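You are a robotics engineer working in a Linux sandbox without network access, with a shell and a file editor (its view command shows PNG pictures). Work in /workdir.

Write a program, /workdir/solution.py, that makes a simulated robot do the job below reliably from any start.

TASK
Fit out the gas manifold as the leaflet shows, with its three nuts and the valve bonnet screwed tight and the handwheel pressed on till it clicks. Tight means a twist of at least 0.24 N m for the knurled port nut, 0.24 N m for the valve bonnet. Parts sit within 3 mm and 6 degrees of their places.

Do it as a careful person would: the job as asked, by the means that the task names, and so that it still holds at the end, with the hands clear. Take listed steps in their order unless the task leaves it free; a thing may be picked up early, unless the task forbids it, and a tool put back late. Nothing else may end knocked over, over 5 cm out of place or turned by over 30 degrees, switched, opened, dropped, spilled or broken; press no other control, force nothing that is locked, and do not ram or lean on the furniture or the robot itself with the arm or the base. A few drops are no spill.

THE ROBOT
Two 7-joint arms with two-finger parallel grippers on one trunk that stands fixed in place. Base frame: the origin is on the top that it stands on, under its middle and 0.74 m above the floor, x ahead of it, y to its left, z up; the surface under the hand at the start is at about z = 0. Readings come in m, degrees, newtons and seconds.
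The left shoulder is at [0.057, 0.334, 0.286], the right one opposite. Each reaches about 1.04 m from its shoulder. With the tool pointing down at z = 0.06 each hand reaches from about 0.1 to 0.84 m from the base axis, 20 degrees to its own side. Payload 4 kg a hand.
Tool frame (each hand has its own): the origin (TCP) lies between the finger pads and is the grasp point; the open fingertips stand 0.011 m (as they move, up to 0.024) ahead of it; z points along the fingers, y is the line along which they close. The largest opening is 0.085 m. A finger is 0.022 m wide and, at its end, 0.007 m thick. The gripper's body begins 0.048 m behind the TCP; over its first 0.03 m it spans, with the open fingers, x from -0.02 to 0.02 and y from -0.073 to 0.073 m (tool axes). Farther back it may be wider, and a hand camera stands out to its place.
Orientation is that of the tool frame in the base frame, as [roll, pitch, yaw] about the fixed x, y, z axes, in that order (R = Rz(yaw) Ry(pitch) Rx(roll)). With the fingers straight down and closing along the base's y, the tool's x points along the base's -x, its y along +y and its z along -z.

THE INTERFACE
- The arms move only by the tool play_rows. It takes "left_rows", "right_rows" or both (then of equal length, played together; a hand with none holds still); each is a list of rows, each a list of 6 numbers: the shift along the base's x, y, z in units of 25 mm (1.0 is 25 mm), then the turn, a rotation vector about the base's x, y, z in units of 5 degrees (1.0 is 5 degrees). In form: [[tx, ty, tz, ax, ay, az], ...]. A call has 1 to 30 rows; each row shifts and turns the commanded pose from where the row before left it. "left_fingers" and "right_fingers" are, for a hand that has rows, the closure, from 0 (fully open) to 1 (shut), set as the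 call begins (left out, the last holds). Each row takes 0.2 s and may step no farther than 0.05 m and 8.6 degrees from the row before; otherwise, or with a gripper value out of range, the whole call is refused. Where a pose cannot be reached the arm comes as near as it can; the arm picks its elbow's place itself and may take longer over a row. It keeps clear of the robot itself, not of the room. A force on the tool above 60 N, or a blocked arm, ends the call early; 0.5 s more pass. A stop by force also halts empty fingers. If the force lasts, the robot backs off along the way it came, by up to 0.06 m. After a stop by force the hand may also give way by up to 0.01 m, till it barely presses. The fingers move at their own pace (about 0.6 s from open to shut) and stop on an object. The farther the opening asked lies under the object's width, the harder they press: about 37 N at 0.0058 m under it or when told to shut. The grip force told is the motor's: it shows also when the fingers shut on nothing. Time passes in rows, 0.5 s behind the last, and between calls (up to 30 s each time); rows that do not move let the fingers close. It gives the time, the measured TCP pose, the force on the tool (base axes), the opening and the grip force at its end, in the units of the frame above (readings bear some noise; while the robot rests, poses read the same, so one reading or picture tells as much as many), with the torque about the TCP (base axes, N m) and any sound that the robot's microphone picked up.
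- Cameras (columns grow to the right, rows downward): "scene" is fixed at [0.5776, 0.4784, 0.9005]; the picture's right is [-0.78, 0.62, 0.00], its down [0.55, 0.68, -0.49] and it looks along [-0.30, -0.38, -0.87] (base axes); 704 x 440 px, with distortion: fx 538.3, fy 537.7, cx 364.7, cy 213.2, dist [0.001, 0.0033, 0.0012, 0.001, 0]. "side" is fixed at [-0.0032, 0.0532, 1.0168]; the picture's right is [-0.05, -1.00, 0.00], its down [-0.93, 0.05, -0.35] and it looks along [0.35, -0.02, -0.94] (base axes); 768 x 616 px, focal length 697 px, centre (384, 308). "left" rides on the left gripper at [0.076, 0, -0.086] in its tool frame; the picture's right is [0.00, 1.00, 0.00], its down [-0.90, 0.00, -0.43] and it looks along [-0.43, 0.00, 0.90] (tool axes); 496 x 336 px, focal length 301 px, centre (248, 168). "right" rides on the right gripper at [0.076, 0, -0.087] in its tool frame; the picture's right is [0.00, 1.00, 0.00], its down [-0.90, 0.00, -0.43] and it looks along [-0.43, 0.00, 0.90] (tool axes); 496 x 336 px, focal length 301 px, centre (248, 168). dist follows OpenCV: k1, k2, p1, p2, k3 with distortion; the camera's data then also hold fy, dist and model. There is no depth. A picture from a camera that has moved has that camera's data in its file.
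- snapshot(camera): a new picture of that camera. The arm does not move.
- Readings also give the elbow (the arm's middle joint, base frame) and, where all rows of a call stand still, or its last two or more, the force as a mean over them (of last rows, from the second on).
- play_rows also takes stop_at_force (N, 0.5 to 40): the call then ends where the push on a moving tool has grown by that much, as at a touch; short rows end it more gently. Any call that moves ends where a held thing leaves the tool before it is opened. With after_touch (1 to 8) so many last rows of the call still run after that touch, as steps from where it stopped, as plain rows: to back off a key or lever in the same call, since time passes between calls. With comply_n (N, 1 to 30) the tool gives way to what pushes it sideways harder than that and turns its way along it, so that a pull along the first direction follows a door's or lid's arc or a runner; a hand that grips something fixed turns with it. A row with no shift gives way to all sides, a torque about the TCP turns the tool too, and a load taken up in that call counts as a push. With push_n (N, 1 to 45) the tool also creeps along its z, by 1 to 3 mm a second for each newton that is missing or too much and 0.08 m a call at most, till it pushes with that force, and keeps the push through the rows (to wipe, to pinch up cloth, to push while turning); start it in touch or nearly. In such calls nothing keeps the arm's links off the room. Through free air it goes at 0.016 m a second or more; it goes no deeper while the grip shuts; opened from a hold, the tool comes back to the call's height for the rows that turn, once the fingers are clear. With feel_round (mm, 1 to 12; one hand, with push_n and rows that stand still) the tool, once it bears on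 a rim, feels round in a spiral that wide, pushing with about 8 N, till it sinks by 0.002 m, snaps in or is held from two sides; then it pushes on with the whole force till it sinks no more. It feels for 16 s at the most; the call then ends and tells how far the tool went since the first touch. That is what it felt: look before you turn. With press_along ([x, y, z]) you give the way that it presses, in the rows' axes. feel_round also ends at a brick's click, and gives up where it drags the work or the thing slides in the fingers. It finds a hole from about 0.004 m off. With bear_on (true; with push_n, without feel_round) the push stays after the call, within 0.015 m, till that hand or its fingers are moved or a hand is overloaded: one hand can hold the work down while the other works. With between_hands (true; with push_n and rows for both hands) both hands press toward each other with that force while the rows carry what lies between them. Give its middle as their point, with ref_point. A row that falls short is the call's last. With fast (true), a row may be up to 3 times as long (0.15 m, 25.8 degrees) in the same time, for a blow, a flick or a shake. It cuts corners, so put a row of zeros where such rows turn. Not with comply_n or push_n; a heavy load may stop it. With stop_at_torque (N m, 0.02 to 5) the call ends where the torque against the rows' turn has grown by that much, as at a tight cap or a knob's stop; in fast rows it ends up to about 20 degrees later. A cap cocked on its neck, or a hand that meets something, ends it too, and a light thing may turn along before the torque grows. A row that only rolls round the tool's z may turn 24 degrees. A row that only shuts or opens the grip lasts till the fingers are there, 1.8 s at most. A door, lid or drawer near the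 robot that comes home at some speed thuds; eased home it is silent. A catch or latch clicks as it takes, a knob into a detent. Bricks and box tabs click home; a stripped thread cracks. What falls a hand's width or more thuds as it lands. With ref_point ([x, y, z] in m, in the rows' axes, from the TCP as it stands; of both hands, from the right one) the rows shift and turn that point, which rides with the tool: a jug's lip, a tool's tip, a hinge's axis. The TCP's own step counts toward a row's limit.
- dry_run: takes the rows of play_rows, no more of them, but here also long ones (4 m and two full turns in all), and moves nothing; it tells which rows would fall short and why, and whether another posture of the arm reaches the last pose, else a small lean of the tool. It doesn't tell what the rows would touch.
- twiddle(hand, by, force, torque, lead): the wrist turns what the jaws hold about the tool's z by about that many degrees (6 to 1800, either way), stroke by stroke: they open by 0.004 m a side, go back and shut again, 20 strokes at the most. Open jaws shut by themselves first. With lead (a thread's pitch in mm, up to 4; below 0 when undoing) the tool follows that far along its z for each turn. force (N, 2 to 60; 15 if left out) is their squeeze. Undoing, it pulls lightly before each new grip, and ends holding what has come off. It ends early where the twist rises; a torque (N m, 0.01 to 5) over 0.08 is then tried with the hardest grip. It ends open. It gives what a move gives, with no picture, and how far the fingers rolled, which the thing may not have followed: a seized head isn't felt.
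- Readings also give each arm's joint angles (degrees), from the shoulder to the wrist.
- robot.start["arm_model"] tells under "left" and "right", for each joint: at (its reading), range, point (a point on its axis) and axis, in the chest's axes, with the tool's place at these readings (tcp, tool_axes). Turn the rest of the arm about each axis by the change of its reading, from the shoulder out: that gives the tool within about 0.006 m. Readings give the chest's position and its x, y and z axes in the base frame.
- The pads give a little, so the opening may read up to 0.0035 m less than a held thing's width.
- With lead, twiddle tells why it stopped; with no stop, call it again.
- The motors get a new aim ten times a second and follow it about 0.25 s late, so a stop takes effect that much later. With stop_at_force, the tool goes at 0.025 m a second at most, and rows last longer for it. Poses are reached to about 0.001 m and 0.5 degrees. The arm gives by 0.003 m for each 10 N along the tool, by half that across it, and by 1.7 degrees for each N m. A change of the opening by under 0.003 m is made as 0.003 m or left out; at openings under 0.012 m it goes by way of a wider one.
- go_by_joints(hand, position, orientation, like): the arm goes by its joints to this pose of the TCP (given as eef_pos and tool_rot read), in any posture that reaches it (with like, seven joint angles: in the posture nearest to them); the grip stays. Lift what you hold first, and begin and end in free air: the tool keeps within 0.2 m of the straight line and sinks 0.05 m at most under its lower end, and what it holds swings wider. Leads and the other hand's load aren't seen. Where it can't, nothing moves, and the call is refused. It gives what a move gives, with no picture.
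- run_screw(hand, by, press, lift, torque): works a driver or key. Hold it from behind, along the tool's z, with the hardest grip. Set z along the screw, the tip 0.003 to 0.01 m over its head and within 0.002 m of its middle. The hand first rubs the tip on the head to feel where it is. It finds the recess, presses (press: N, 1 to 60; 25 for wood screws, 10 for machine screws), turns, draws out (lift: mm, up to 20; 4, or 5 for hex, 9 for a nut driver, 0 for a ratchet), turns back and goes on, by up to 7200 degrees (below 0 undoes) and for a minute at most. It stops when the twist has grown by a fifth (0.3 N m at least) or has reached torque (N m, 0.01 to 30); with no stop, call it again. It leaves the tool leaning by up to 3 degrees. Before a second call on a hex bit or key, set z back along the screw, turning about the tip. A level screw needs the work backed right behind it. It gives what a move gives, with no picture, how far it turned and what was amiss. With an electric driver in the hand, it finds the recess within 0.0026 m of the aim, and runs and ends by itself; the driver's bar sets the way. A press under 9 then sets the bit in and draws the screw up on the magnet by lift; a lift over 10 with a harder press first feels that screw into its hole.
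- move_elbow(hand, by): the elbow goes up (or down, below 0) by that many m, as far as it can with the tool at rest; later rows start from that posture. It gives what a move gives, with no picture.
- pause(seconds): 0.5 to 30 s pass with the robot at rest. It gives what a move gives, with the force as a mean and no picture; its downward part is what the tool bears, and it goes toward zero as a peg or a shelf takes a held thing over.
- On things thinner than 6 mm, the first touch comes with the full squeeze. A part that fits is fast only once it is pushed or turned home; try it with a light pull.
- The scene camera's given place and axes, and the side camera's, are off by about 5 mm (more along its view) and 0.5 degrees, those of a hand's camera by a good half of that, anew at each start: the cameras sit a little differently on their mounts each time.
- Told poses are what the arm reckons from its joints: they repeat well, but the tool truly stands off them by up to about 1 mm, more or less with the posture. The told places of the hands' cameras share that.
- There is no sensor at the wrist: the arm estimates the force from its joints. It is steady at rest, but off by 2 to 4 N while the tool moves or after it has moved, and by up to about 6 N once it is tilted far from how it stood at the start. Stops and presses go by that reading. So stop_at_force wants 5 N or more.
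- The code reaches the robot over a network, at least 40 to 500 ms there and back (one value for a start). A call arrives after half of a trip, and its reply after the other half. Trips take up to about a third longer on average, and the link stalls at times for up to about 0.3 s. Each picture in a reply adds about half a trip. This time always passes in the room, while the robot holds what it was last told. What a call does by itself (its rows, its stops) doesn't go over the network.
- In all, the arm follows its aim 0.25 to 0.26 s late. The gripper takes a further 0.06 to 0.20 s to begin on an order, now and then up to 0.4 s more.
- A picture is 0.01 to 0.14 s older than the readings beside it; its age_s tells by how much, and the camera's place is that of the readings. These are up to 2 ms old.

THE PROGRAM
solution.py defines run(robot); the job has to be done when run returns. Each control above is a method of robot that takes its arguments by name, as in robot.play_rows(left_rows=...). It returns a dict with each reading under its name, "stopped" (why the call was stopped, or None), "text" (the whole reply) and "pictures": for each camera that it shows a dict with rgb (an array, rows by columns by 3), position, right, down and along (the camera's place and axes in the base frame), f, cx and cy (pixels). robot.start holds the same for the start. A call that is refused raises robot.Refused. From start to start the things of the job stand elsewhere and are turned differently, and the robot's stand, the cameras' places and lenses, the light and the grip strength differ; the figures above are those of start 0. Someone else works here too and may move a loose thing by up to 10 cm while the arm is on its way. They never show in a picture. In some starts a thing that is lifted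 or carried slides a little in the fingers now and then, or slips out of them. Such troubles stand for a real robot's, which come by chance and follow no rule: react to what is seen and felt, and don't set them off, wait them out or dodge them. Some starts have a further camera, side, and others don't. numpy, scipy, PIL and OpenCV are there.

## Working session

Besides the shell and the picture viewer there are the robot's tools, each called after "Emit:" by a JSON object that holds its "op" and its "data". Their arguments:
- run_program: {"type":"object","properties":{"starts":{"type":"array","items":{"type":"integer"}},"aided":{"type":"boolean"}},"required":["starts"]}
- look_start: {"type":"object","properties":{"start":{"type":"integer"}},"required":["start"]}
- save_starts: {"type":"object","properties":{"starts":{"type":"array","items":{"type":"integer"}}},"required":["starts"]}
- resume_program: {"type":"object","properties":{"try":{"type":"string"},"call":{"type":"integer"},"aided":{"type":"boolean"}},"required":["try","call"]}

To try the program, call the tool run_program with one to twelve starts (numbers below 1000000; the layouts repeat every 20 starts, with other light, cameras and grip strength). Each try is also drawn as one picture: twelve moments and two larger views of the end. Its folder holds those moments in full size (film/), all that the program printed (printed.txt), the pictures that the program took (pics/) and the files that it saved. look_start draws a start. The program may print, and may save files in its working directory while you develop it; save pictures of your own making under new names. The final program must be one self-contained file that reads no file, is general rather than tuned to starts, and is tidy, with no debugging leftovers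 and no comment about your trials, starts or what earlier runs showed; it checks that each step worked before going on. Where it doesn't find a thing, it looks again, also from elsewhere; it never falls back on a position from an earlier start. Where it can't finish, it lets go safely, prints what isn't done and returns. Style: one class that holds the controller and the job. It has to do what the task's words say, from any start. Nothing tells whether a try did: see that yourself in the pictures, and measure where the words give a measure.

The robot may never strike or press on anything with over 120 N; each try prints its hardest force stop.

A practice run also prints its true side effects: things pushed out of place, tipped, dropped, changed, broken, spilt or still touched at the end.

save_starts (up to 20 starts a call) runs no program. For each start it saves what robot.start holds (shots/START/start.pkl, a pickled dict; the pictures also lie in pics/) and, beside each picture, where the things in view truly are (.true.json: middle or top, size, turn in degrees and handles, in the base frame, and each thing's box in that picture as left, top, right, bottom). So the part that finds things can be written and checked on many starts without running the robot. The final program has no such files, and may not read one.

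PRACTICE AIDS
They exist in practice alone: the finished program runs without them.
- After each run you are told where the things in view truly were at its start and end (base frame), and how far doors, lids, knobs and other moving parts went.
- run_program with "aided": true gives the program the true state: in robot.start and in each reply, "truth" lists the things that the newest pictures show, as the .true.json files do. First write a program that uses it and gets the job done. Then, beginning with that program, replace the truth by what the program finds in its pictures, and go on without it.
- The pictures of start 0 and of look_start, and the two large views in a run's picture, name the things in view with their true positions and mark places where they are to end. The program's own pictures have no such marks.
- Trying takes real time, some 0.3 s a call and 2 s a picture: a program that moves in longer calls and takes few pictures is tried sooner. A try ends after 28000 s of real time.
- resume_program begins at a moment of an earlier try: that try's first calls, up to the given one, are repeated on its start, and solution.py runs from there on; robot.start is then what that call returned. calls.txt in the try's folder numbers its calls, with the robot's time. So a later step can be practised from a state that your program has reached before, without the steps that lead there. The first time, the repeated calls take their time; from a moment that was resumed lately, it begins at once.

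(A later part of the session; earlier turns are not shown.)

```bash
cd /workdir; cat src/15_motion.py
```

```text
class ManifoldJob:
    """Moves the two arms, reads their cameras and fits the parts in the leaflet's order."""

    def __init__(self, robot):
        self.robot = robot
        self.reading = robot.start
        self.aim, self.aim_axes = dict(READY), {}
        for hand in SIDE:
            self.take_up_pose(hand)
        self.held = dict.fromkeys(SIDE)  # bodies in the tool frame
        self.mount = {hand: np.zeros(6) for hand in SIDE}  # shift and turn of each camera
        self.white = {hand: np.ones(3, np.float32) for hand in SIDE}
        self.kit_origin, self.kit_yaw = None, 0.0
        self.loose = []
        self.fitted = {port: [] for port in PORTS}
        self.last_seen = {}
        self.searches = 0
        self.in_use = "left"
        self.failures = collections.Counter()

    # ------------------------------------------------------------------ moving

    def command(self, control, **arguments):
        try:
            self.reading = getattr(self.robot, control)(**arguments)
        except self.robot.Refused as refusal:
            raise RuntimeError(f"{control} was refused: {refusal}") from refusal
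        return self.reading

    def opening(self, hand):
        return self.reading[hand + "_opening"]

    def position(self, hand):
        return np.array(self.reading[hand + "_eef_pos"], float)

    def orientation(self, hand):
        return Rotation.from_euler("xyz", self.reading[hand + "_tool_rot"], degrees=True).as_matrix()

    def take_up_pose(self, hand):
        """Count further moves from where the tool is measured to be."""
        axes = self.aim_axes[hand] = self.orientation(hand)
        heading, pitch = np.degrees(np.arctan2((-axes[0, 1], axes[2, 0]), (axes[1, 1], -axes[2, 2])))
        before = self.aim[hand][3]
        self.aim[hand] = np.r_[self.position(hand), before + wrap(heading - before), pitch]

    def play(self, hand, poses, step=0.03, turn=7.0, **options):
        """Move in straight legs through the poses; False if the arm did not get there."""
        start = self.aim[hand]
        points = [start]
        for pose in poses:
            points += [*between(points[-1], pose, step, turn), pose]
        points = np.array(points)
        axes = Rotation.from_matrix(np.concatenate([[self.aim_axes[hand]], tool_axes(points)]))
        rows = np.hstack([np.diff(points[:, :3], axis=0, prepend=[start[:3]]) / 0.025,
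                          (axes[1:] * axes[:-1].inv()).as_rotvec(degrees=True) / 5]).tolist()
        if np.abs(rows[0]).max() < 1e-6:
            del rows[0]
        for first in range(0, len(rows), 30):
            reply = self.command("play_rows", **{hand + "_rows": rows[first:first + 30]}, **options)
            if reply["stopped"]:
                break
        twisted = Rotation.from_matrix(self.orientation(hand)) * axes[-1].inv()
        if (reply["stopped"] or twisted.magnitude() > np.radians(2.0)
                or np.linalg.norm(self.position(hand) - points[-1, :3]) > 0.004):
            self.log("  play short", hand, points[-1], self.position(hand), bool(reply["stopped"]), [t[:150] for t in reply["text"].split("\n") if "reach" in t], reply[hand + "_joint angles"])  # DEV
            self.take_up_pose(hand)
            return False
        self.aim[hand], self.aim_axes[hand] = points[-1], axes[-1].as_matrix()
        return True

    def go(self, hand, *poses, **options):
        there = self.play(hand, poses, **options)
        if not there and not self.reading["stopped"]:
            near = np.linalg.norm(self.position(hand) - poses[-1][:3]) < 0.015
            there = near and self.play(hand, poses[-1:], **options)
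        if not there:
            self.check_hold(hand)
            raise RuntimeError(f"the {hand} arm stopped short: {self.reading['stopped']}")

    def line_up(self, hand, place):
        """Correct the tool's level position till it is measured to be over a place."""
        for _ in range(3):
            miss = (place - self.position(hand)) * (1, 1, 0)
            if np.linalg.norm(miss) < 0.0005:
                return
            self.go(hand, shifted(self.aim[hand], 0.8 * miss))
            self.aim[hand][:2] = self.position(hand)[:2]

    def touch_down(self, hand, depth, force=8.0, step=0.003):
        """Go straight down by depth at the most; True if something stopped the tool."""
        start = self.aim[hand]
        if self.play(hand, [shifted(start, -depth * UP)], step=step, stop_at_force=force):
            return False
        self.aim[hand] = np.r_[start[:2], self.aim[hand][2], start[3:]]
        self.aim_axes[hand] = tool_axes(start)
        return True

    def set_fingers(self, hand, opening):
        closure = float(np.clip(1 - opening / FULL_OPENING, 0, 1))
        self.command("play_rows", **{hand + "_rows": [STILL] * 2, hand + "_fingers": closure})

    def travel(self, hand, goal):
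        """Go to a pose round whatever is in the way; False if there is no way."""
        self.take_up_pose(hand)
        for other_moved in (False, True):
            path = self.route(hand, self.aim[hand], goal, self.opening(hand), self.held[hand])
            if path is not None:
                break
            if other_moved or not self.park(OTHER[hand]):
                return False
        self.follow(hand, path)
        return True

    def follow(self, hand, path):
        """Go along a path in parts, since the elbow sinks sideways while the tool rolls."""
        start = self.aim[hand]
        poses = np.concatenate([between(*leg, 1.0, 60.0) for leg in zip([start, *path], path)])
        rolled = np.abs(np.diff(poses[:, 3], prepend=start[3])).cumsum()
        for part in np.split(poses, np.flatnonzero(np.diff(rolled // 100)) + 1):
            self.go(hand, *part)
            self.raise_elbow(hand)

    def raise_elbow(self, hand):
        elbow = np.array(self.reading[hand + "_elbow"])
        highest = posture(hand, self.aim[hand])[1]
        if np.linalg.norm(elbow - highest) > 0.07:
            self.command("move_elbow", hand=hand, by=float(highest[2] - elbow[2]) + 0.08)
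            self.log("  elbow", hand, elbow, highest, self.reading[hand + "_elbow"], self.position(hand) - self.aim[hand][:3])  # DEV

    def make_ready(self, hand):
        """Bring an arm that is in free air to its ready pose, with every joint unwound."""
        turn = Rotation.from_matrix(tool_axes(READY[hand])).as_euler("xyz", degrees=True)
        self.command("go_by_joints", hand=hand, position=READY[hand][:3].tolist(),
                     orientation=turn.tolist(), like=posture(hand, READY[hand])[0].tolist())
        self.take_up_pose(hand)
        self.log("ready", hand, self.aim[hand], self.reading[hand + "_joint angles"])  # DEV

    def park(self, hand):
        """Take a hand out of the other's way; False if it is there already or cannot go."""
        if np.linalg.norm(self.aim[hand][:3] - READY[hand][:3]) < 0.01:
            return False
        self.take_up_pose(hand)
        path = self.route(hand, self.aim[hand], READY[hand], self.opening(hand), self.held[hand])
        if path is None:
            return False
        self.follow(hand, path)
        wound = self.reading[hand + "_joint angles"] - posture(hand, READY[hand])[0]
        if np.abs(wound).max() > 20:
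            self.log("wound", hand, wound)  # DEV
            self.make_ready(hand)
        return True

    def use(self, hand):
        self.in_use = hand
        self.park(OTHER[hand])

    # ------------------------------------------------------------------ keeping clear

    def kit_point(self, points):
        return self.kit_origin + np.asarray(points) @ about(UP, self.kit_yaw).T

    def kit_coordinates(self, points):
        return (points - self.kit_origin) @ about(UP, self.kit_yaw)

    def port(self, name):
        return body("vent" if name == "VENT" else "port", self.kit_point((0, PORTS[name], PORT_TOP)))

    def stack(self, name):
        """A port and what has been fitted to it."""
        return [self.port(name)] + self.fitted[name]

    def floor_height(self, point):
        local = self.kit_coordinates(point)
        return max([0.0] + [box[1][2] for box in (BOARD, PLATE)
                            if box_distance(local * (1, 1, 0), box) < 0.001])

    def room(self, points, without=()):
        """Distance from each point to the nearest known thing, the moving arms aside."""
        gaps = [points[..., 2]] + [box_distance(points, box) for box in MAST]
        things = [body("arm base", shoulder * (1, 1, 0.6)) for shoulder in SHOULDER.values()]
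        if self.kit_origin is not None:
            local = self.kit_coordinates(points)
            gaps += [box_distance(local, box) for box in (BOARD, PLATE, PIPE, RACK, SHELF, *WALLS)]
            foot, top = np.array(LEAFLET)
            face = unit(np.array([foot[2] - top[2], 0, top[0] - foot[0]]))
            gaps.append(np.maximum(box_distance(local, LEAFLET), (local - foot) @ face))
            things += [body("peg", self.kit_point(peg)) for peg in PEGS]
            things += self.loose + [thing for name in PORTS for thing in self.stack(name)]
        gap = np.min(gaps, axis=0)
        for thing in things:
            if not any(thing is other for other in without):
                near = apart(points, thing.centre) < gap + 0.05
                gap[near] = np.minimum(gap[near], body_distance(points[near], thing))
        return gap

    def clearance(self, hand, poses, opening, held=None, without=(), other_at=None):
        """How far an arm and its load keep from everything at each pose; -1 where out of reach."""
        joints = posture(hand, poses)[0]
        reached = ((joints >= JOINT_LOW) & (joints <= JOINT_HIGH)).all(axis=1)
        gaps = np.full(len(poses), -1.0)
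        if not reached.any():
            return gaps
        poses = poses[reached]
        centres, radii = arm_balls(hand, poses, opening)
        if held is not None:
            load = poses[:, None, :3] + rim_points(held) @ tool_axes(poses).transpose(0, 2, 1)
            centres = np.concatenate([centres, load], axis=1)
            radii = np.r_[radii, np.zeros(load.shape[1])]
        gap = self.room(centres, without)
        other = OTHER[hand]
        other_pose = self.aim[other] if other_at is None else other_at
        other_centres, other_radii = arm_balls(other, other_pose[None], FULL_OPENING)
        upper_arm = np.linspace(SHOULDER[other], posture(other, other_pose)[1], 6)
        for centre, radius in [*zip(other_centres[0], other_radii), *zip(upper_arm, [0.06] * 6)]:
            if radius > 0.015:
                gap = np.minimum(gap, np.linalg.norm(centres - centre, axis=-1) - radius - 0.015)
        gaps[reached] = (gap - radii).min(axis=1)
        return gaps

    def route(self, hand, start, goal, opening, held, without=(), other_at=None):
        """The shortest of some simple paths from start to goal that is clear, or None."""
        def gaps(poses):
            return self.clearance(hand, np.array(poses), opening, held, without, other_at)

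        def raised(pose, height):
            return np.r_[pose[:2], max(pose[2], height), pose[3:]]

        start_gap, goal_gap = gaps([start, goal])
        if goal_gap < 0:
            return None
        paths = []
        for turns, height in itertools.product((0, 360, -360), (0.0, 0.09, 0.13, 0.17, 0.21, 0.25)):
            end = np.r_[goal[:3], start[3] + wrap(goal[3] - start[3]) + turns, goal[4]]
            rise, drop, middle = raised(start, height), raised(end, height), (start + end) / 2
            outward = unit((middle[:3] - SHOULDER[hand]) * (1, 1, 0))
            detour = np.r_[SHOULDER[hand][:2] + 0.36 * outward[:2], max(height, 0.13), middle[3], 0]
            for vias in ([], [detour], [np.r_[drop[:3], rise[3:]]], [np.r_[rise[:3], drop[3:]]]):
                path = [start]
                for pose in (rise, *vias, drop, end):
                    if np.abs(pose - path[-1]).max() > 1e-6:
                        path.append(pose)
                legs = np.diff(path, axis=0) * (1, 1, 1, 0.003, 0.003)
                paths.append((np.linalg.norm(legs, axis=1).sum() + 0.02 * len(path), path))
        for _, path in sorted(paths, key=lambda entry: entry[0]):
            poses = np.concatenate([[start]] + [between(*leg, 0.008, 5.0)
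                                                for leg in zip(path, path[1:])])
            from_start, from_goal = (np.linalg.norm(poses[:, :3] - end[:3], axis=1)
                                     for end in (start, goal))
            needed = np.minimum(0.015, np.minimum(start_gap - 0.001 + 0.2 * from_start,
                                                  goal_gap - 0.001 + 0.2 * from_goal))
            leaving = (from_start < 0.03) & (np.abs(poses[:, 3:] - start[3:]).max(axis=1) < 12)
            if (gaps(poses) >= np.where(leaving, -1 if start_gap < 0 else needed,
                                        np.maximum(needed, 0))).all():
                return path[1:] or [start]
        return None

    def effort(self, hand, poses):
        """A measure of how far the poses are from where a hand is."""
        here = self.aim[hand]
        roll = posture(hand, poses)[0][:, 6] - posture(hand, here)[0][6]
        return (np.linalg.norm(poses[:, :3] - here[:3], axis=1) / 0.1 + np.abs(roll) / 70
                + np.abs(poses[:, 4] - here[4]) / 40)

    @staticmethod
    def hands_for(point):
        """The nearer hand, and then the other unless it would have to reach round the trunk."""
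        near, far = sorted(SIDE, key=lambda hand: apart(point, SHOULDER[hand]))
        ahead, across = np.abs(point - SHOULDER[far])[:2]
        return [near, far] if across < 2 * ahead else [near]
```

```bash
cd /workdir; cat src/20_vision.py
```

```text
    # ------------------------------------------------------------------ pictures

    def snap(self, hand):
        """A hand camera's picture with its place corrected by the calibration."""
        picture = self.robot.snapshot(camera=hand)["pictures"][hand]
        told = np.array([picture[key] for key in ("right", "down", "along")], float)
        view = SimpleNamespace(
            hand=hand, told_place=np.array(picture["position"], float),
            told_axes=Rotation.from_matrix(told).as_matrix(), focal=picture["f"],
            middle=np.array([picture["cx"], picture["cy"]]) - 0.5,
            opening=self.opening(hand), raw=picture["rgb"].astype(np.float32))
        view.tcp, view.tool = self.position(hand), view.told_axes.T @ CAMERA_AXES
        self.apply_calibration(view)
        self.keep(view, picture)  # DEV
        return view

    def apply_calibration(self, view):
        mount = self.mount[view.hand]
        view.place = view.told_place + view.tool @ mount[:3]
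        view.axes = view.told_axes @ Rotation.from_rotvec(view.tool @ mount[3:]).as_matrix().T
        view.rgb = cv2.GaussianBlur(view.raw * self.white[view.hand], (0, 0), 0.6)
        view.tints = {}

    @staticmethod
    def project(view, points):
        local = (points - view.place) @ view.axes.T
        return view.middle + view.focal * local[..., :2] / np.maximum(local[..., 2:], 1e-3)

    @staticmethod
    def rays(view, pixels):
        flat = (np.asarray(pixels, float) - view.middle) / view.focal
        return np.concatenate([flat, np.ones_like(flat[..., :1])], axis=-1) @ view.axes

    def point_at_height(self, view, pixels, height):
        rays = self.rays(view, pixels)
        return view.place + rays * ((height - view.place[2]) / np.minimum(rays[..., 2:], -1e-3))

    def in_sight(self, view, points, margin=4, berth=0.0):
        """Which points lie in the picture and are not hidden by the fingers."""
        pixels = self.project(view, points)
        seen = ((pixels > margin) & (pixels < np.array(view.raw.shape[1::-1]) - margin)).all(-1)
        eye = (view.place - view.tcp) @ view.tool
        way = (points - view.place) @ view.tool
        for plane in (HALF_PAD + 0.001, 0.0, -HALF_PAD - 0.001):
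            share = (plane - eye[0]) / np.minimum(way[..., 0], -1e-9)
            out = np.abs(eye[1] + share * way[..., 1]) - view.opening / 2
            back = tip_reach(view.opening) + 0.001 + berth - (eye[2] + share * way[..., 2])
            seen &= ~((share < 1) & (back > 0) & (out > 0.0008 - berth)
                      & (out < 0.011 + berth + 0.8 * back))
        return seen

    @staticmethod
    def tint(view, colour):
        """How much each pixel looks like a colour, from 0 to 1."""
        if colour not in view.tints:
            red, green, blue = np.moveaxis(np.log(view.rgb + 8), -1, 0)
            grey = (red + green + blue) / 3
            light = grey - np.median(grey)
            plain = 0.25 - np.abs(red - green) - np.abs(blue - green)
            evidence = {
                "brass": lambda: np.minimum(green - blue - 0.3, 2 * (red - green + 0.05)),
                "copper": lambda: np.minimum(red - green - 0.3, green - blue - 0.1),
                "red": lambda: np.minimum(red - green - 0.38, 0.35 - np.abs(green - blue)),
                "blue": lambda: np.minimum(blue - red - 0.35, 2 * (blue - green - 0.12)),
                "green": lambda: np.minimum(green - red - 0.35, 2 * (green - blue - 0.08)),
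                "white": lambda: np.minimum(grey - cv2.medianBlur(
                    (40 * grey).astype(np.uint8), 71) / 40 - 0.1, plain),
                "black": lambda: np.minimum(-light - 0.45, plain + 0.1),
            }[colour]()
            view.tints[colour] = np.clip(0.5 + 3 * evidence, 0, 1).astype(np.float32)
        return view.tints[colour]

    # ------------------------------------------------------------------ fitting models to edges

    @staticmethod
    def contour(thing, eye):
        """Points on the edges of a thing seen from eye: place, tangent, outward, on its outline."""
        form, axis = thing.shape, thing.axis
        first, second = cross_axes(axis)
        toward = unit((eye - thing.centre) - axis * ((eye - thing.centre) @ axis))
        groups = []
        for index, (radius, height) in enumerate(form.section):
            if radius == 0:
                continue
            before, after = form.normals[index - 1], form.normals[index]
            angles = np.linspace(0, 2 * np.pi, int(20 + 2000 * radius), endpoint=False)[:, None]
            out = np.cos(angles) * first + np.sin(angles) * second
            points = thing.centre + radius * out + height * axis
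            facing = [((r * out + z * axis) * (eye - points)).sum(1) > 0 for r, z in (before, after)]
            rim = facing[0] != facing[1]
            keep = rim | (facing[0] & (index in form.creases))
            if before[0] * after[1] > before[1] * after[0] and index not in form.unseen:
                normals = (before[0] + after[0]) * out + (before[1] + after[1]) * axis
                groups.append((points[keep], np.cross(axis, out[keep]), normals[keep], rim[keep]))
            heights = np.arange(height + 0.0015, form.section[(index + 1) % len(form.section), 1]
                                - 0.001, 0.002)[:, None]
            lean = radius / max((eye - thing.centre) @ toward, radius)
            if after[0] > 0.99 and lean < 0.5 and index + 1 not in form.unseen:
                for side in (1, -1):
                    out = lean * toward + side * np.sqrt(1 - lean ** 2) * np.cross(axis, toward)
                    ones = np.ones_like(heights)
                    groups.append((thing.centre + radius * out + heights * axis, ones * axis,
                                   ones * out, ones[:, 0] > 0))
        points, tangents, normals, rim = (np.concatenate(column) for column in zip(*groups))
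        line = unit(eye - points)[:, None] * np.geomspace(0.001, 0.08, 40)[:, None]
        seen = ~inside(thing, points[:, None] + line).any(1)
        rim &= ~inside(thing, points[:, None] - line).any(1)
        return points[seen], tangents[seen], normals[seen], rim[seen]

    def edges(self, view, thing, span, blockers=()):
        """Edge strength across each contour point, and how its pixel moves with the point."""
        points, tangents, normals, outline = self.contour(thing, view.place)
        seen = self.in_sight(view, points)
        for blocker in blockers:
            line = np.linspace(0.01, 0.7, 90)[:, None] * (view.place - points)[:, None]
            seen &= ~inside(blocker, points[:, None] + line).any(1)
        points, tangents, normals, outline = (a[seen] for a in (points, tangents, normals, outline))
        offsets = np.arange(-span, span + 0.01, EDGE_STEP)
        if len(points) == 0:
            return SimpleNamespace(points=points, slope=points, offsets=offsets,
                                   strength=np.zeros((0, len(offsets))))
        pixels = self.project(view, points)
        along = unit(self.project(view, points + 1e-4 * tangents) - pixels)
        across = along[:, ::-1] * (1, -1)
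        outward = self.project(view, points + 1e-4 * normals) - pixels
        across *= np.where((across * outward).sum(1) < 0, -1, 1)[:, None]
        slope = np.stack([((self.project(view, points + 1e-5 * step) - pixels) * across).sum(1)
                          for step in np.eye(3)], axis=1) / 1e-5

        def sample(image, shift, aside=0.0):
            lines = (pixels + aside * along)[:, None] + (offsets + shift)[:, None] * across[:, None]
            return cv2.remap(image, lines.astype(np.float32), None, cv2.INTER_LINEAR,
                             borderMode=cv2.BORDER_REPLICATE)

        step = sum(sample(view.rgb, 0.75, aside) - sample(view.rgb, -0.75, aside)
                   for aside in (-1.0, 0.0, 1.0)) / 3
        contrast = np.linalg.norm(step, axis=2) / (sample(view.rgb, 0).mean(2) + 60)
        strength = contrast ** 2 / (contrast ** 2 + 0.1 ** 2) + 0.1 * np.minimum(contrast, 1)
        if thing.shape.colour not in (None, "white"):  # white in shade is like the board
            tint = self.tint(view, thing.shape.colour)
            inner, outer = sample(tint, -1.75), sample(tint, 1.75)
            strength *= np.where(outline[:, None], 0.25 + 0.75 * np.clip(inner - outer, 0, 1),
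                                 0.4 + 0.4 * np.maximum(inner, outer))
        return SimpleNamespace(points=points, slope=slope, offsets=offsets, strength=strength)

    @staticmethod
    def nearest_edges(edges, reach):
        """For each contour point: the pixels to the likeliest edge, and that edge's strength."""
        strength, offsets = edges.strength, edges.offsets
        left, middle, right = strength[:, :-2], strength[:, 1:-1], strength[:, 2:]
        merit = middle * ((middle >= left) & (middle > right)) \
            * np.exp(-0.5 * (offsets[1:-1] / reach) ** 2)
        best = (np.arange(len(merit)), merit.argmax(1))
        bend = np.minimum(left[best] - 2 * middle[best] + right[best], -1e-9)
        fine = np.clip(0.5 * (left[best] - right[best]) / bend, -0.5, 0.5)
        return offsets[1:-1][best[1]] + EDGE_STEP * fine, merit[best]

    def best_shift(self, views, things, shifts, blockers=()):
        """Of the given shifts of the things, the one that lays them best on the edges."""
        nearest = min(np.linalg.norm(view.place - things[0].centre) for view in views)
        span = np.ceil(1.3 * np.abs(shifts).max() * views[0].focal / nearest) + 2
        found = [self.edges(view, thing, span, blockers) for view in views for thing in things]
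        strength = np.concatenate([edges.strength for edges in found])
        if len(strength) < 12:
            return np.zeros(3), 0.0
        slope = np.concatenate([edges.slope for edges in found])
        columns = np.clip(np.round((slope @ shifts.T + span) / EDGE_STEP), 0, strength.shape[1] - 1)
        scores = np.take_along_axis(strength, columns.astype(int), axis=1).mean(0)
        return shifts[scores.argmax()], scores.max()

    def refine(self, views, thing, spread, tilt_spread, blockers=(), axes=np.eye(3)):
        """Fit a thing to the edges near it.

        The spreads tell how far it may have shifted along each of the axes and turned about them.
        """
        fitted = body(thing.kind, thing.centre, thing.axis, thing.stand)
        prior = np.zeros((5, 5))
        prior[:3, :3] = axes / np.square(spread) @ axes.T
        for reach in (2.5, 2.0, 1.5, 1.5, 1.0, 1.0):
            found = [self.edges(view, fitted, 5, blockers) for view in views]
            points = np.concatenate([edges.points for edges in found])
            if len(points) < 12:
                fitted.score = 0.0
                return fitted
            slope = np.concatenate([edges.slope for edges in found])
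            miss, weight = np.hstack([self.nearest_edges(edges, reach) for edges in found])
            tips = np.array(cross_axes(fitted.axis))
            prior[3:, 3:] = tips @ axes / np.square(np.radians(tilt_spread)) @ (tips @ axes).T
            design = np.hstack([slope, np.cross(points - fitted.centre, slope) @ tips.T])
            gone = np.r_[fitted.centre - thing.centre, tips @ np.cross(thing.axis, fitted.axis)]
            weighted = design.T * weight / EDGE_NOISE ** 2
            step = np.linalg.solve(weighted @ design + prior, weighted @ miss - prior @ gone)
            fitted.centre = fitted.centre + step[:3]
            fitted.axis = unit(fitted.axis + np.cross(step[3:] @ tips, fitted.axis))
            fitted.score = weight.mean()
        return fitted

    def relocate(self, views, thing, reach, blockers=(), tilt_spread=0.01):
        """Fit a thing that may have shifted sideways by up to reach."""
        shift = self.best_shift(views, [thing], grid(reach, 0.0005), blockers)[0]
        moved = body(thing.kind, thing.centre + shift, thing.axis, thing.stand)
        return self.refine(views, moved, (0.002, 0.002, 0.0001), tilt_spread, blockers)

    def resolve(self, views, kind, rough, floors):
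        """The pose of a part that rests in any way, near a rough place, on one of the floors."""
        form = SHAPES[kind]
        turn, tilts = 18, range(0, 91 if kind in EITHER_WAY_UP else 181, 18)
        if kind in TUBES.values():
            turn, tilts = 6, (0, 80, 90)
        guesses = []
        for tilt in tilts:
            centre = np.r_[rough[:2], resting_height(form, tilt)]
            count = max(round(360 / turn * np.sin(np.radians(tilt))), 1)
            for heading in np.arange(count) * 360 / count:
                guess = body(kind, centre, about(UP, heading) @ about((0, 1, 0), tilt) @ UP)
                guess.centre += floors[0] * UP
                shifts = grid(0.006 + 0.6 * form.radius, 0.001, np.subtract(floors, floors[0]))
                shift, guess.score = self.best_shift(views, [guess], shifts)
                guess.centre += shift
                guesses.append(guess)
        guesses = guesses[:1] + sorted(guesses[1:], key=lambda guess: -guess.score)[:6]
        fits = [self.refine(views, self.refine(views, guess, 0.003, 15), 0.002, 6)
                for guess in guesses]
        self.log("  resolve", kind, [(round(float(tilt_of(f.axis))), round(float(f.score), 2)) for f in fits])  # DEV
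        best = max(fits, key=lambda fit: fit.score + 0.03 * (tilt_of(fit.axis) < 8))
        if kind in EITHER_WAY_UP and best.axis[2] < 0:
            best.axis = -best.axis
        standing = np.add(floors, resting_height(form, 0))
        height = standing[np.abs(standing - best.centre[2]).argmin()]
        if tilt_of(best.axis) < 8 and abs(height - best.centre[2]) < 0.003:
            return self.relocate(views, body(kind, np.r_[best.centre[:2], height]), 0.002)
        return best

    def adjust(self, views):
        """Fit the manifold's place and the camera's mounting to views of the four ports."""
        hand = views[0].hand
        prior = np.diag(1 / np.array([0.004] * 3 + [0.006] * 3 + [0.05, 0.05, 0.00005, 0.1]) ** 2)
        far, near = grid(0.021, 0.0007, np.arange(-5, 6) * 0.003), grid(0.005, 0.0005, (-0.002, 0, 0.002))
        for shifts, reach in ((far, 1), (far, 1), (near, 1), *[(None, r) for r in (2, 1.5, 1, 1, 1)]):
            ports = [self.port(name) for name in PORTS]
            designs, misses, weights = [], [], []
            for view in views:
                if shifts is not None:
                    shift = self.best_shift([view], ports, shifts @ view.axes)[0]
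                for port in ports:
                    edges = self.edges(view, port, 4)
                    miss, weight = self.nearest_edges(edges, reach)
                    if shifts is not None:
                        miss, weight = edges.slope @ shift, np.full(len(miss), 0.05)
                    designs.append(np.hstack([
                        -edges.slope @ view.tool,
                        -np.cross(edges.points - view.place, edges.slope) @ view.tool, edges.slope,
                        np.cross(edges.points - self.kit_origin, edges.slope)[:, 2:]]))
                    misses.append(miss)
                    weights.append(weight)
            design, miss, weight = (np.concatenate(a) for a in (designs, misses, weights))
            gone = np.r_[self.mount[hand], 0, 0, self.kit_origin[2], 0]
            weighted = design.T * weight / EDGE_NOISE ** 2
            step = np.linalg.solve(weighted @ design + prior, weighted @ miss - prior @ gone)
            self.mount[hand] = self.mount[hand] + step[:6]
            self.kit_origin = self.kit_origin + step[6:9]
            self.kit_yaw += np.degrees(step[9])
            for view in views:
                self.apply_calibration(view)
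        return weight.mean()
```

```bash
cd /workdir; cat src/30_find.py
```

```text
    # ------------------------------------------------------------------ finding the manifold

    def look(self, hand, target, distance, slant=0.0, earlier=(), angles=None):
        """A picture of target from about slant off the vertical and unlike the earlier ones."""
        if angles is None:
            angles = combinations(range(0, 360, 15), (-15, 0, 15, 30, 45))
        choices = np.array([(*angle, *place) for angle in angles for place in PICTURE_PLACES])
        rays = unit(np.c_[choices[:, 2:], np.ones(len(choices))] @ CAMERA_AXES)
        poses = poses_placing(CAMERA_PLACE + distance * rays, target, choices[:, :2])
        ways = -dot(tool_axes(poses), rays[:, None])
        cost = self.effort(hand, poses) + np.abs(tilt_of(ways) - slant) / 8 + np.abs(choices[:, 2])
        for view in earlier:
            alike = np.degrees(np.arccos(np.clip(ways @ unit(view.place - target), -1, 1)))
            cost += np.maximum(32 - alike, 0) / 5
        lines = target + ways[:, None] * np.linspace(0.04, distance, 16)[:, None]
        there = [thing for name in PORTS for thing in self.stack(name)] + self.loose
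        there = [thing for thing in there if apart(thing.centre, target) < 0.03]
        cost += 4 * (self.room(lines, there).min(axis=1) < 0.008)
        order = [index for index in cost.argsort() if tilt_of(ways[index]) < 55]
        for batch in np.array_split(order, max(len(order) // 100, 1)):
            gaps = self.clearance(hand, poses[batch], self.opening(hand), other_at=READY[OTHER[hand]])
            for index in batch[gaps > 0.015][:4]:
                if self.travel(hand, poses[index]):
                    return self.snap(hand)
        raise RuntimeError(f"the {hand} camera cannot get a view of {target.round(3)}")

    @staticmethod
    def patches(mask):
        """The smallest rectangles round the patches of a mask: (middle, longer side) in pixels."""
        closed = cv2.morphologyEx(mask.astype(np.uint8), cv2.MORPH_CLOSE, np.ones((3, 3)))
        outlines = cv2.findContours(closed, cv2.RETR_EXTERNAL, cv2.CHAIN_APPROX_SIMPLE)[0]
        boxes = [cv2.minAreaRect(outline) for outline in outlines if cv2.contourArea(outline) > 25]
        return [(np.array(middle), max(sides) + 1) for middle, sides, _ in boxes]

    def colours_at(self, view, image, points):
        pixels = self.project(view, points).astype(np.float32)
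        return cv2.remap(image, pixels[None], None, cv2.INTER_LINEAR)[0]

    def spot_manifold(self, view):
        """Place the kit's frame by the brass vent, the blue plate and the row of ports."""
        def set_frame(vent, yaw):
            self.kit_origin = vent * (1, 1, 0) - about(UP, yaw) @ (0, PORTS["VENT"], 0)
            self.kit_yaw = yaw

        plate = combinations((-0.055, -0.035, 0.03, 0.04), np.linspace(-0.155, 0.155, 32), (0.02,))
        guesses = []
        for pixel, _ in self.patches(self.tint(view, "brass") > 0.6):
            vent = self.point_at_height(view, pixel, PORT_TOP - 0.008)
            blue = []
            for yaw in range(-180, 180):
                set_frame(vent, yaw)
                blue.append(self.colours_at(view, self.tint(view, "blue"),
                                            self.kit_point(plate)).mean())
            guesses.append((max(blue), vent, np.argmax(blue) - 180))
        best = (GOOD_SCORE, None, 0.0)
        for _, vent, yaw in sorted(guesses, key=lambda guess: -guess[0])[:3]:
            for turn in np.arange(-7, 7.1, 0.7):
                set_frame(vent, yaw + turn)
                ports = [self.port(name) for name in PORTS]
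                shift, score = self.best_shift([view], ports, grid(0.016, 0.0008))
                if score > best[0]:
                    best = (score, self.kit_origin + shift, self.kit_yaw)
        self.log("manifold", best, [(g[0].round(2), g[2]) for g in guesses])  # DEV
        _, self.kit_origin, self.kit_yaw = best
        return self.kit_origin is not None

    def find_manifold(self):
        for x, y in itertools.product((0.36, 0.30, 0.42), (-0.03, 0.15, -0.2)):
            hand = "left" if y > -0.1 else "right"
            self.use(hand)
            if (self.travel(hand, np.array([x, y, 0.25, 0.0, 0.0]))
                    and self.spot_manifold(self.snap(hand))):
                return
        raise RuntimeError("the manifold was not found")

    def calibrate(self, hand):
        """Learn how a camera sits on its mount and what colour it gives the grey board."""
        self.use(hand)
        views = []
        for heading, pitch, slant, along in CALIBRATION_VIEWS:
            target = self.kit_point((0, SIDE[hand] * along, PORT_TOP))
            angles = combinations(self.kit_yaw + SIDE[hand] * heading + np.array((0, -15, 15)),
                                  (pitch,))
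            try:
                views.append(self.look(hand, target, 0.2, slant, (), angles))
            except RuntimeError:
                self.log("calibration view skipped", hand, heading, pitch)  # DEV
                continue
        board = self.kit_point(combinations((-0.1, -0.08, 0.08), np.linspace(-0.2, 0.2, 21), (0.01,)))
        greys = [self.colours_at(view, view.raw, board)[self.in_sight(view, board)] for view in views]
        if len(views) < 3:
            raise RuntimeError(f"the {hand} camera could not be calibrated")
        grey = np.median(np.concatenate(greys), axis=0)
        self.white[hand] = grey.mean() / grey
        for view in views:
            self.apply_calibration(view)
        score = self.adjust(views)
        self.log("calibrated", hand, self.mount[hand][:3] * 1000, np.degrees(self.mount[hand][3:]), self.kit_origin, self.kit_yaw, score, grey)  # DEV
        if score < GOOD_SCORE:
            raise RuntimeError(f"the {hand} camera does not show the ports clearly")
        return self.kit_origin, self.kit_yaw

    # ------------------------------------------------------------------ finding the parts

    def open_floor(self, view):
        """Masks of where a picture shows the work area: all of it, less the plate, less the label."""
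        rows, columns = view.raw.shape[:2]
        pixels = np.stack(np.meshgrid(np.arange(1.5, columns, 4), np.arange(1.5, rows, 4)), axis=-1)
        ends = self.point_at_height(view, pixels, 0.027)
        lines = ends[:, :, None] + np.linspace(0, 0.55, 20)[:, None] * (view.place - ends)[:, :, None]
        lying = [thing for thing in self.loose if thing.stand is None]
        shown = ((self.room(lines, lying).min(axis=-1) > 0.005) & self.in_sight(view, ends, 0, 0.006)
                 & (box_distance(self.kit_coordinates(ends), WORK_AREA) < 0)
                 & (apart(ends, view.place) < 1.3 * view.place[2]))
        on_plate, on_board = (self.kit_coordinates(self.point_at_height(view, pixels, height))
                              for height in (0.02, 0.01))
        plain = shown & (np.minimum(box_distance(on_plate, PLATE), box_distance(on_board, PLATE)) > 0.003)
        return [cv2.resize(mask.astype(np.uint8), (columns, rows), interpolation=cv2.INTER_NEAREST) > 0
                for mask in (shown, plain, plain & (box_distance(on_board, LABEL) > 0.004))]

    def steel_spots(self, view, plain):
        """Pixels round which sharp colourless edges run in all directions, with their strength."""
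        light = np.log(view.rgb.mean(axis=2) + 40)
        slope = (cv2.Sobel(light, -1, 1, 0) + 1j * cv2.Sobel(light, -1, 0, 1)) / 4
        pixel_size = (view.place[2] - 0.02) / view.focal
        coloured = np.max([self.tint(view, colour) for colour in ("brass", "red", "blue", "green")],
                          axis=0) > 0.6
        masked = cv2.dilate((coloured | ~plain).astype(np.uint8),
                            np.ones((2 * int(0.005 / pixel_size) + 1,) * 2))
        sharp, turn = np.where(masked, 0, np.maximum(np.abs(slope) - 0.07, 0)), 2 * np.angle(slope)
        sigma = 0.011 / pixel_size
        total, *straight = (sigma * cv2.GaussianBlur(sharp * share, (0, 0), sigma)
                            for share in (1, np.cos(turn), np.sin(turn)))
        density = total - np.hypot(*straight)
        peaks = (density == cv2.dilate(density, np.ones((int(4 * sigma),) * 2))) & (density > 0.35)
        spots = np.argwhere(peaks)
        self.log("  steel", [(self.point_at_height(view, s[::-1], 0.03)[:2].round(3).tolist(), round(float(density[tuple(s)]), 2)) for s in spots])  # DEV
        return [(spot[::-1], density[tuple(spot)]) for spot in spots]

    def sightings(self, view, kinds):
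        """Rough bodies for what in a picture might be loose parts of these kinds."""
        shown, plain, not_blue = self.open_floor(view)
        found = []
        for kind in kinds:
            form = SHAPES[kind]
            length = form.top - form.foot
            if form.colour is None:
                spots = [(pixel, None, strength) for pixel, strength in self.steel_spots(view, plain)]
            else:
                ground = {"blue": not_blue, "white": not_blue}.get(form.colour, shown)
                mask = (self.tint(view, form.colour) > 0.6) & ground
                spots = [(pixel, size, 1.0) for pixel, size in self.patches(mask)]
            for pixel, size, strength in spots:
                place = self.point_at_height(view, pixel, 0.01 + min(length / 2, 0.02))
                if size is not None:
                    size *= (place - view.place) @ view.axes[2] / view.focal
                    if not (0.85 * max(2 * form.radius, 0.55 * length) < size
                            < 1.2 * np.hypot(2 * form.radius, length) + 0.003):
                        continue
                found.append(body(kind, place))
                found[-1].score = strength
        return found, shown

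    def take_stock(self, view, kinds):
        """Bring the list of loose parts up to date with a picture.

        Gives what was sighted in it and the mask of what it shows.
        """
        sighted, shown = self.sightings(view, kinds)
        core = cv2.erode(shown.astype(np.float32), np.ones((25, 25)), borderValue=0)
        fresh = sighted
        for thing in self.loose:
            again = [new for new in sighted
                     if new.kind == thing.kind and apart(new.centre, thing.centre) < 0.025]
            fresh = [new for new in fresh if not any(new is old for old in again)]
            if again:
                thing.score, thing.missed = max(thing.score, again[0].score), 0
            elif thing.kind in kinds and thing.stand is None:
                thing.missed += self.colours_at(view, core, thing.centre[None])[0] > 0.5
        self.loose = [thing for thing in self.loose if thing.missed < 2] + fresh
        nuts = sorted(self.known("nut"), key=lambda nut: -nut.score)
        spare_nuts = nuts[sum(kind == "nut" for kind, _ in self.to_do()):]
        for thing in spare_nuts + self.known("ferrule"):
            glints = [bonnet for bonnet in self.known("bonnet") if apart(bonnet.centre, thing.centre) < 0.023]
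            if glints or thing.score < 0.8 and thing.kind == "nut":
                self.forget(thing)
        return sighted, shown

    def known(self, kind):
        return [thing for thing in self.loose if thing.kind == kind]

    def forget(self, thing):
        self.loose = [other for other in self.loose if other is not thing]

    def survey(self, kinds, start, until=None):
        """Look over the work area, outward from start, till all is seen or until() holds."""
        low, high = WORK_AREA
        cells = self.kit_point(combinations(np.arange(low[0] + 0.02, high[0], 0.025),
                                            np.arange(low[1] + 0.02, high[1], 0.025), (0.028,)))
        cells = cells[self.room(cells, self.loose) > 0.0075]
        while len(cells):
            first = cells[apart(cells, start).argmin()]
            target = cells[apart(cells, first) < 0.16].mean(axis=0)
            hand = self.hands_for(target)[0]
            self.use(hand)
            seen = apart(cells, first) < 0.03
            try:
                view = self.look(hand, target, *SURVEY_VIEWS[self.searches % len(SURVEY_VIEWS)])
            except RuntimeError:
                self.log("survey view skipped", target)  # DEV
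                cells = cells[~seen]
                continue
            shown = self.take_stock(view, kinds)[1].astype(np.float32)
            shown[:20], shown[-20:], shown[:, :20], shown[:, -20:] = 0, 0, 0, 0
            cells = cells[~seen & (self.colours_at(view, shown, cells) < 0.5)]
            self.log("survey", hand, target, len(cells), [(t.kind, t.centre[:2].round(3).tolist()) for t in self.loose if t.stand is None])  # DEV
            if until is not None and until():
                return

    def read_stores(self):
        """See which pegs carry a ring and which tube stands in which hole of the rack."""
        places = self.kit_point(PEGS + RACK_HOLES)
        hand = self.hands_for(places.mean(axis=0))[0]
        self.use(hand)
        self.loose = [thing for thing in self.loose if thing.stand is None]
        stored = [body("ring", place, stand=body("peg", place)) for place in places[:3]]
        stored += [body("blanking rod", place, stand=body("rack hole", place)) for place in places[3:]]
        self.loose += stored
        views = []
        for target in (places[1], places[4]):
            views.append(self.look(hand, target, 0.22, 20, views))
        for thing in stored:
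            if thing.kind == "ring":
                kinds, points = ["ring"], thing.centre + 0.8 * (rim_points(thing)[:8] - thing.centre)
            else:
                kinds, points = TUBES.values(), thing.centre + np.linspace(-0.01, 0.03, 9)[:, None] * UP
            likeness = {kind: np.concatenate([
                self.colours_at(view, self.tint(view, SHAPES[kind].colour), points)[
                    self.in_sight(view, points)] for view in views] + [[0.0]]).mean() for kind in kinds}
            self.log("stored", thing.centre, likeness)  # DEV
            self.forget(thing)
            kind = max(likeness, key=likeness.get)
            if likeness[kind] > 0.3:
                self.loose.append(body(kind, thing.centre, stand=thing.stand))

    def inspect(self, thing):
        """Measure a loose part from close by; None if it is not there."""
        hand = self.hands_for(thing.centre)[0]
        self.use(hand)
        self.set_fingers(hand, FULL_OPENING)
        if thing.stand is not None:
            views = [self.look(hand, thing.centre + thing.shape.top * UP / 2, 0.19, 15)]
            found = self.relocate(views, thing, 0.003, [thing.stand])
        else:
            views, places = [], []
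            for slant in (0, 28, 28):
                views.append(self.look(hand, thing.centre, 0.19, slant, views))
                sighted = self.take_stock(views[-1], {thing.kind, *SCATTERED})[0]
                places += [new.centre for new in sighted
                           if new.kind == thing.kind and apart(new.centre, thing.centre) < 0.025]
                if places:
                    thing.centre = np.median(places, axis=0)
                elif slant:
                    self.log("inspect: nothing at", thing.kind, thing.centre)  # DEV
                    self.forget(thing)
                    return None
            floors = sorted({self.floor_height(point) for point in thing.centre + grid(0.03, 0.03)})
            found = self.resolve(views, thing.kind, thing.centre, floors)
            if found.kind in EITHER_WAY_UP and tilt_of(found.axis) > 75:
                local = self.kit_coordinates(found.centre)
                off_board = about(UP, self.kit_yaw) @ (local - np.clip(local, *BOARD)) * (1, 1, 0)
                found.axis *= np.copysign(1, found.axis @ (thing.axis + 100 * off_board))
        self.log("inspected", found.kind, found.centre, tilt_of(found.axis), found.axis, found.score, self.check(found))  # DEV
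        self.forget(thing)
        if found.score < (GOOD_SCORE if thing.stand is None else FAIR_SCORE):
            return None
        self.loose = [other for other in self.loose
                      if apart(other.centre, found.centre) > found.shape.radius + 0.002] + [found]
        return found

    def locate(self, kind, near):
        """Find and measure a loose part of a kind, the nearest to a point first."""
        def inspect_known():
            for _ in range(4):
                if self.known(kind) and not found:
                    nearest = min(self.known(kind), key=lambda thing: apart(thing.centre, near))
                    self.last_seen[kind] = nearest.centre
                    found.extend(filter(None, [self.inspect(nearest)]))
            return bool(found)

        found = []
        if not inspect_known() and kind not in SCATTERED:
            self.read_stores()
        if not inspect_known():
            self.searches += 1
            self.survey([kind], self.last_seen.get(kind, near), inspect_known)
        if not found:
            raise RuntimeError(f"no loose {kind} was found")
        return found[0]
```

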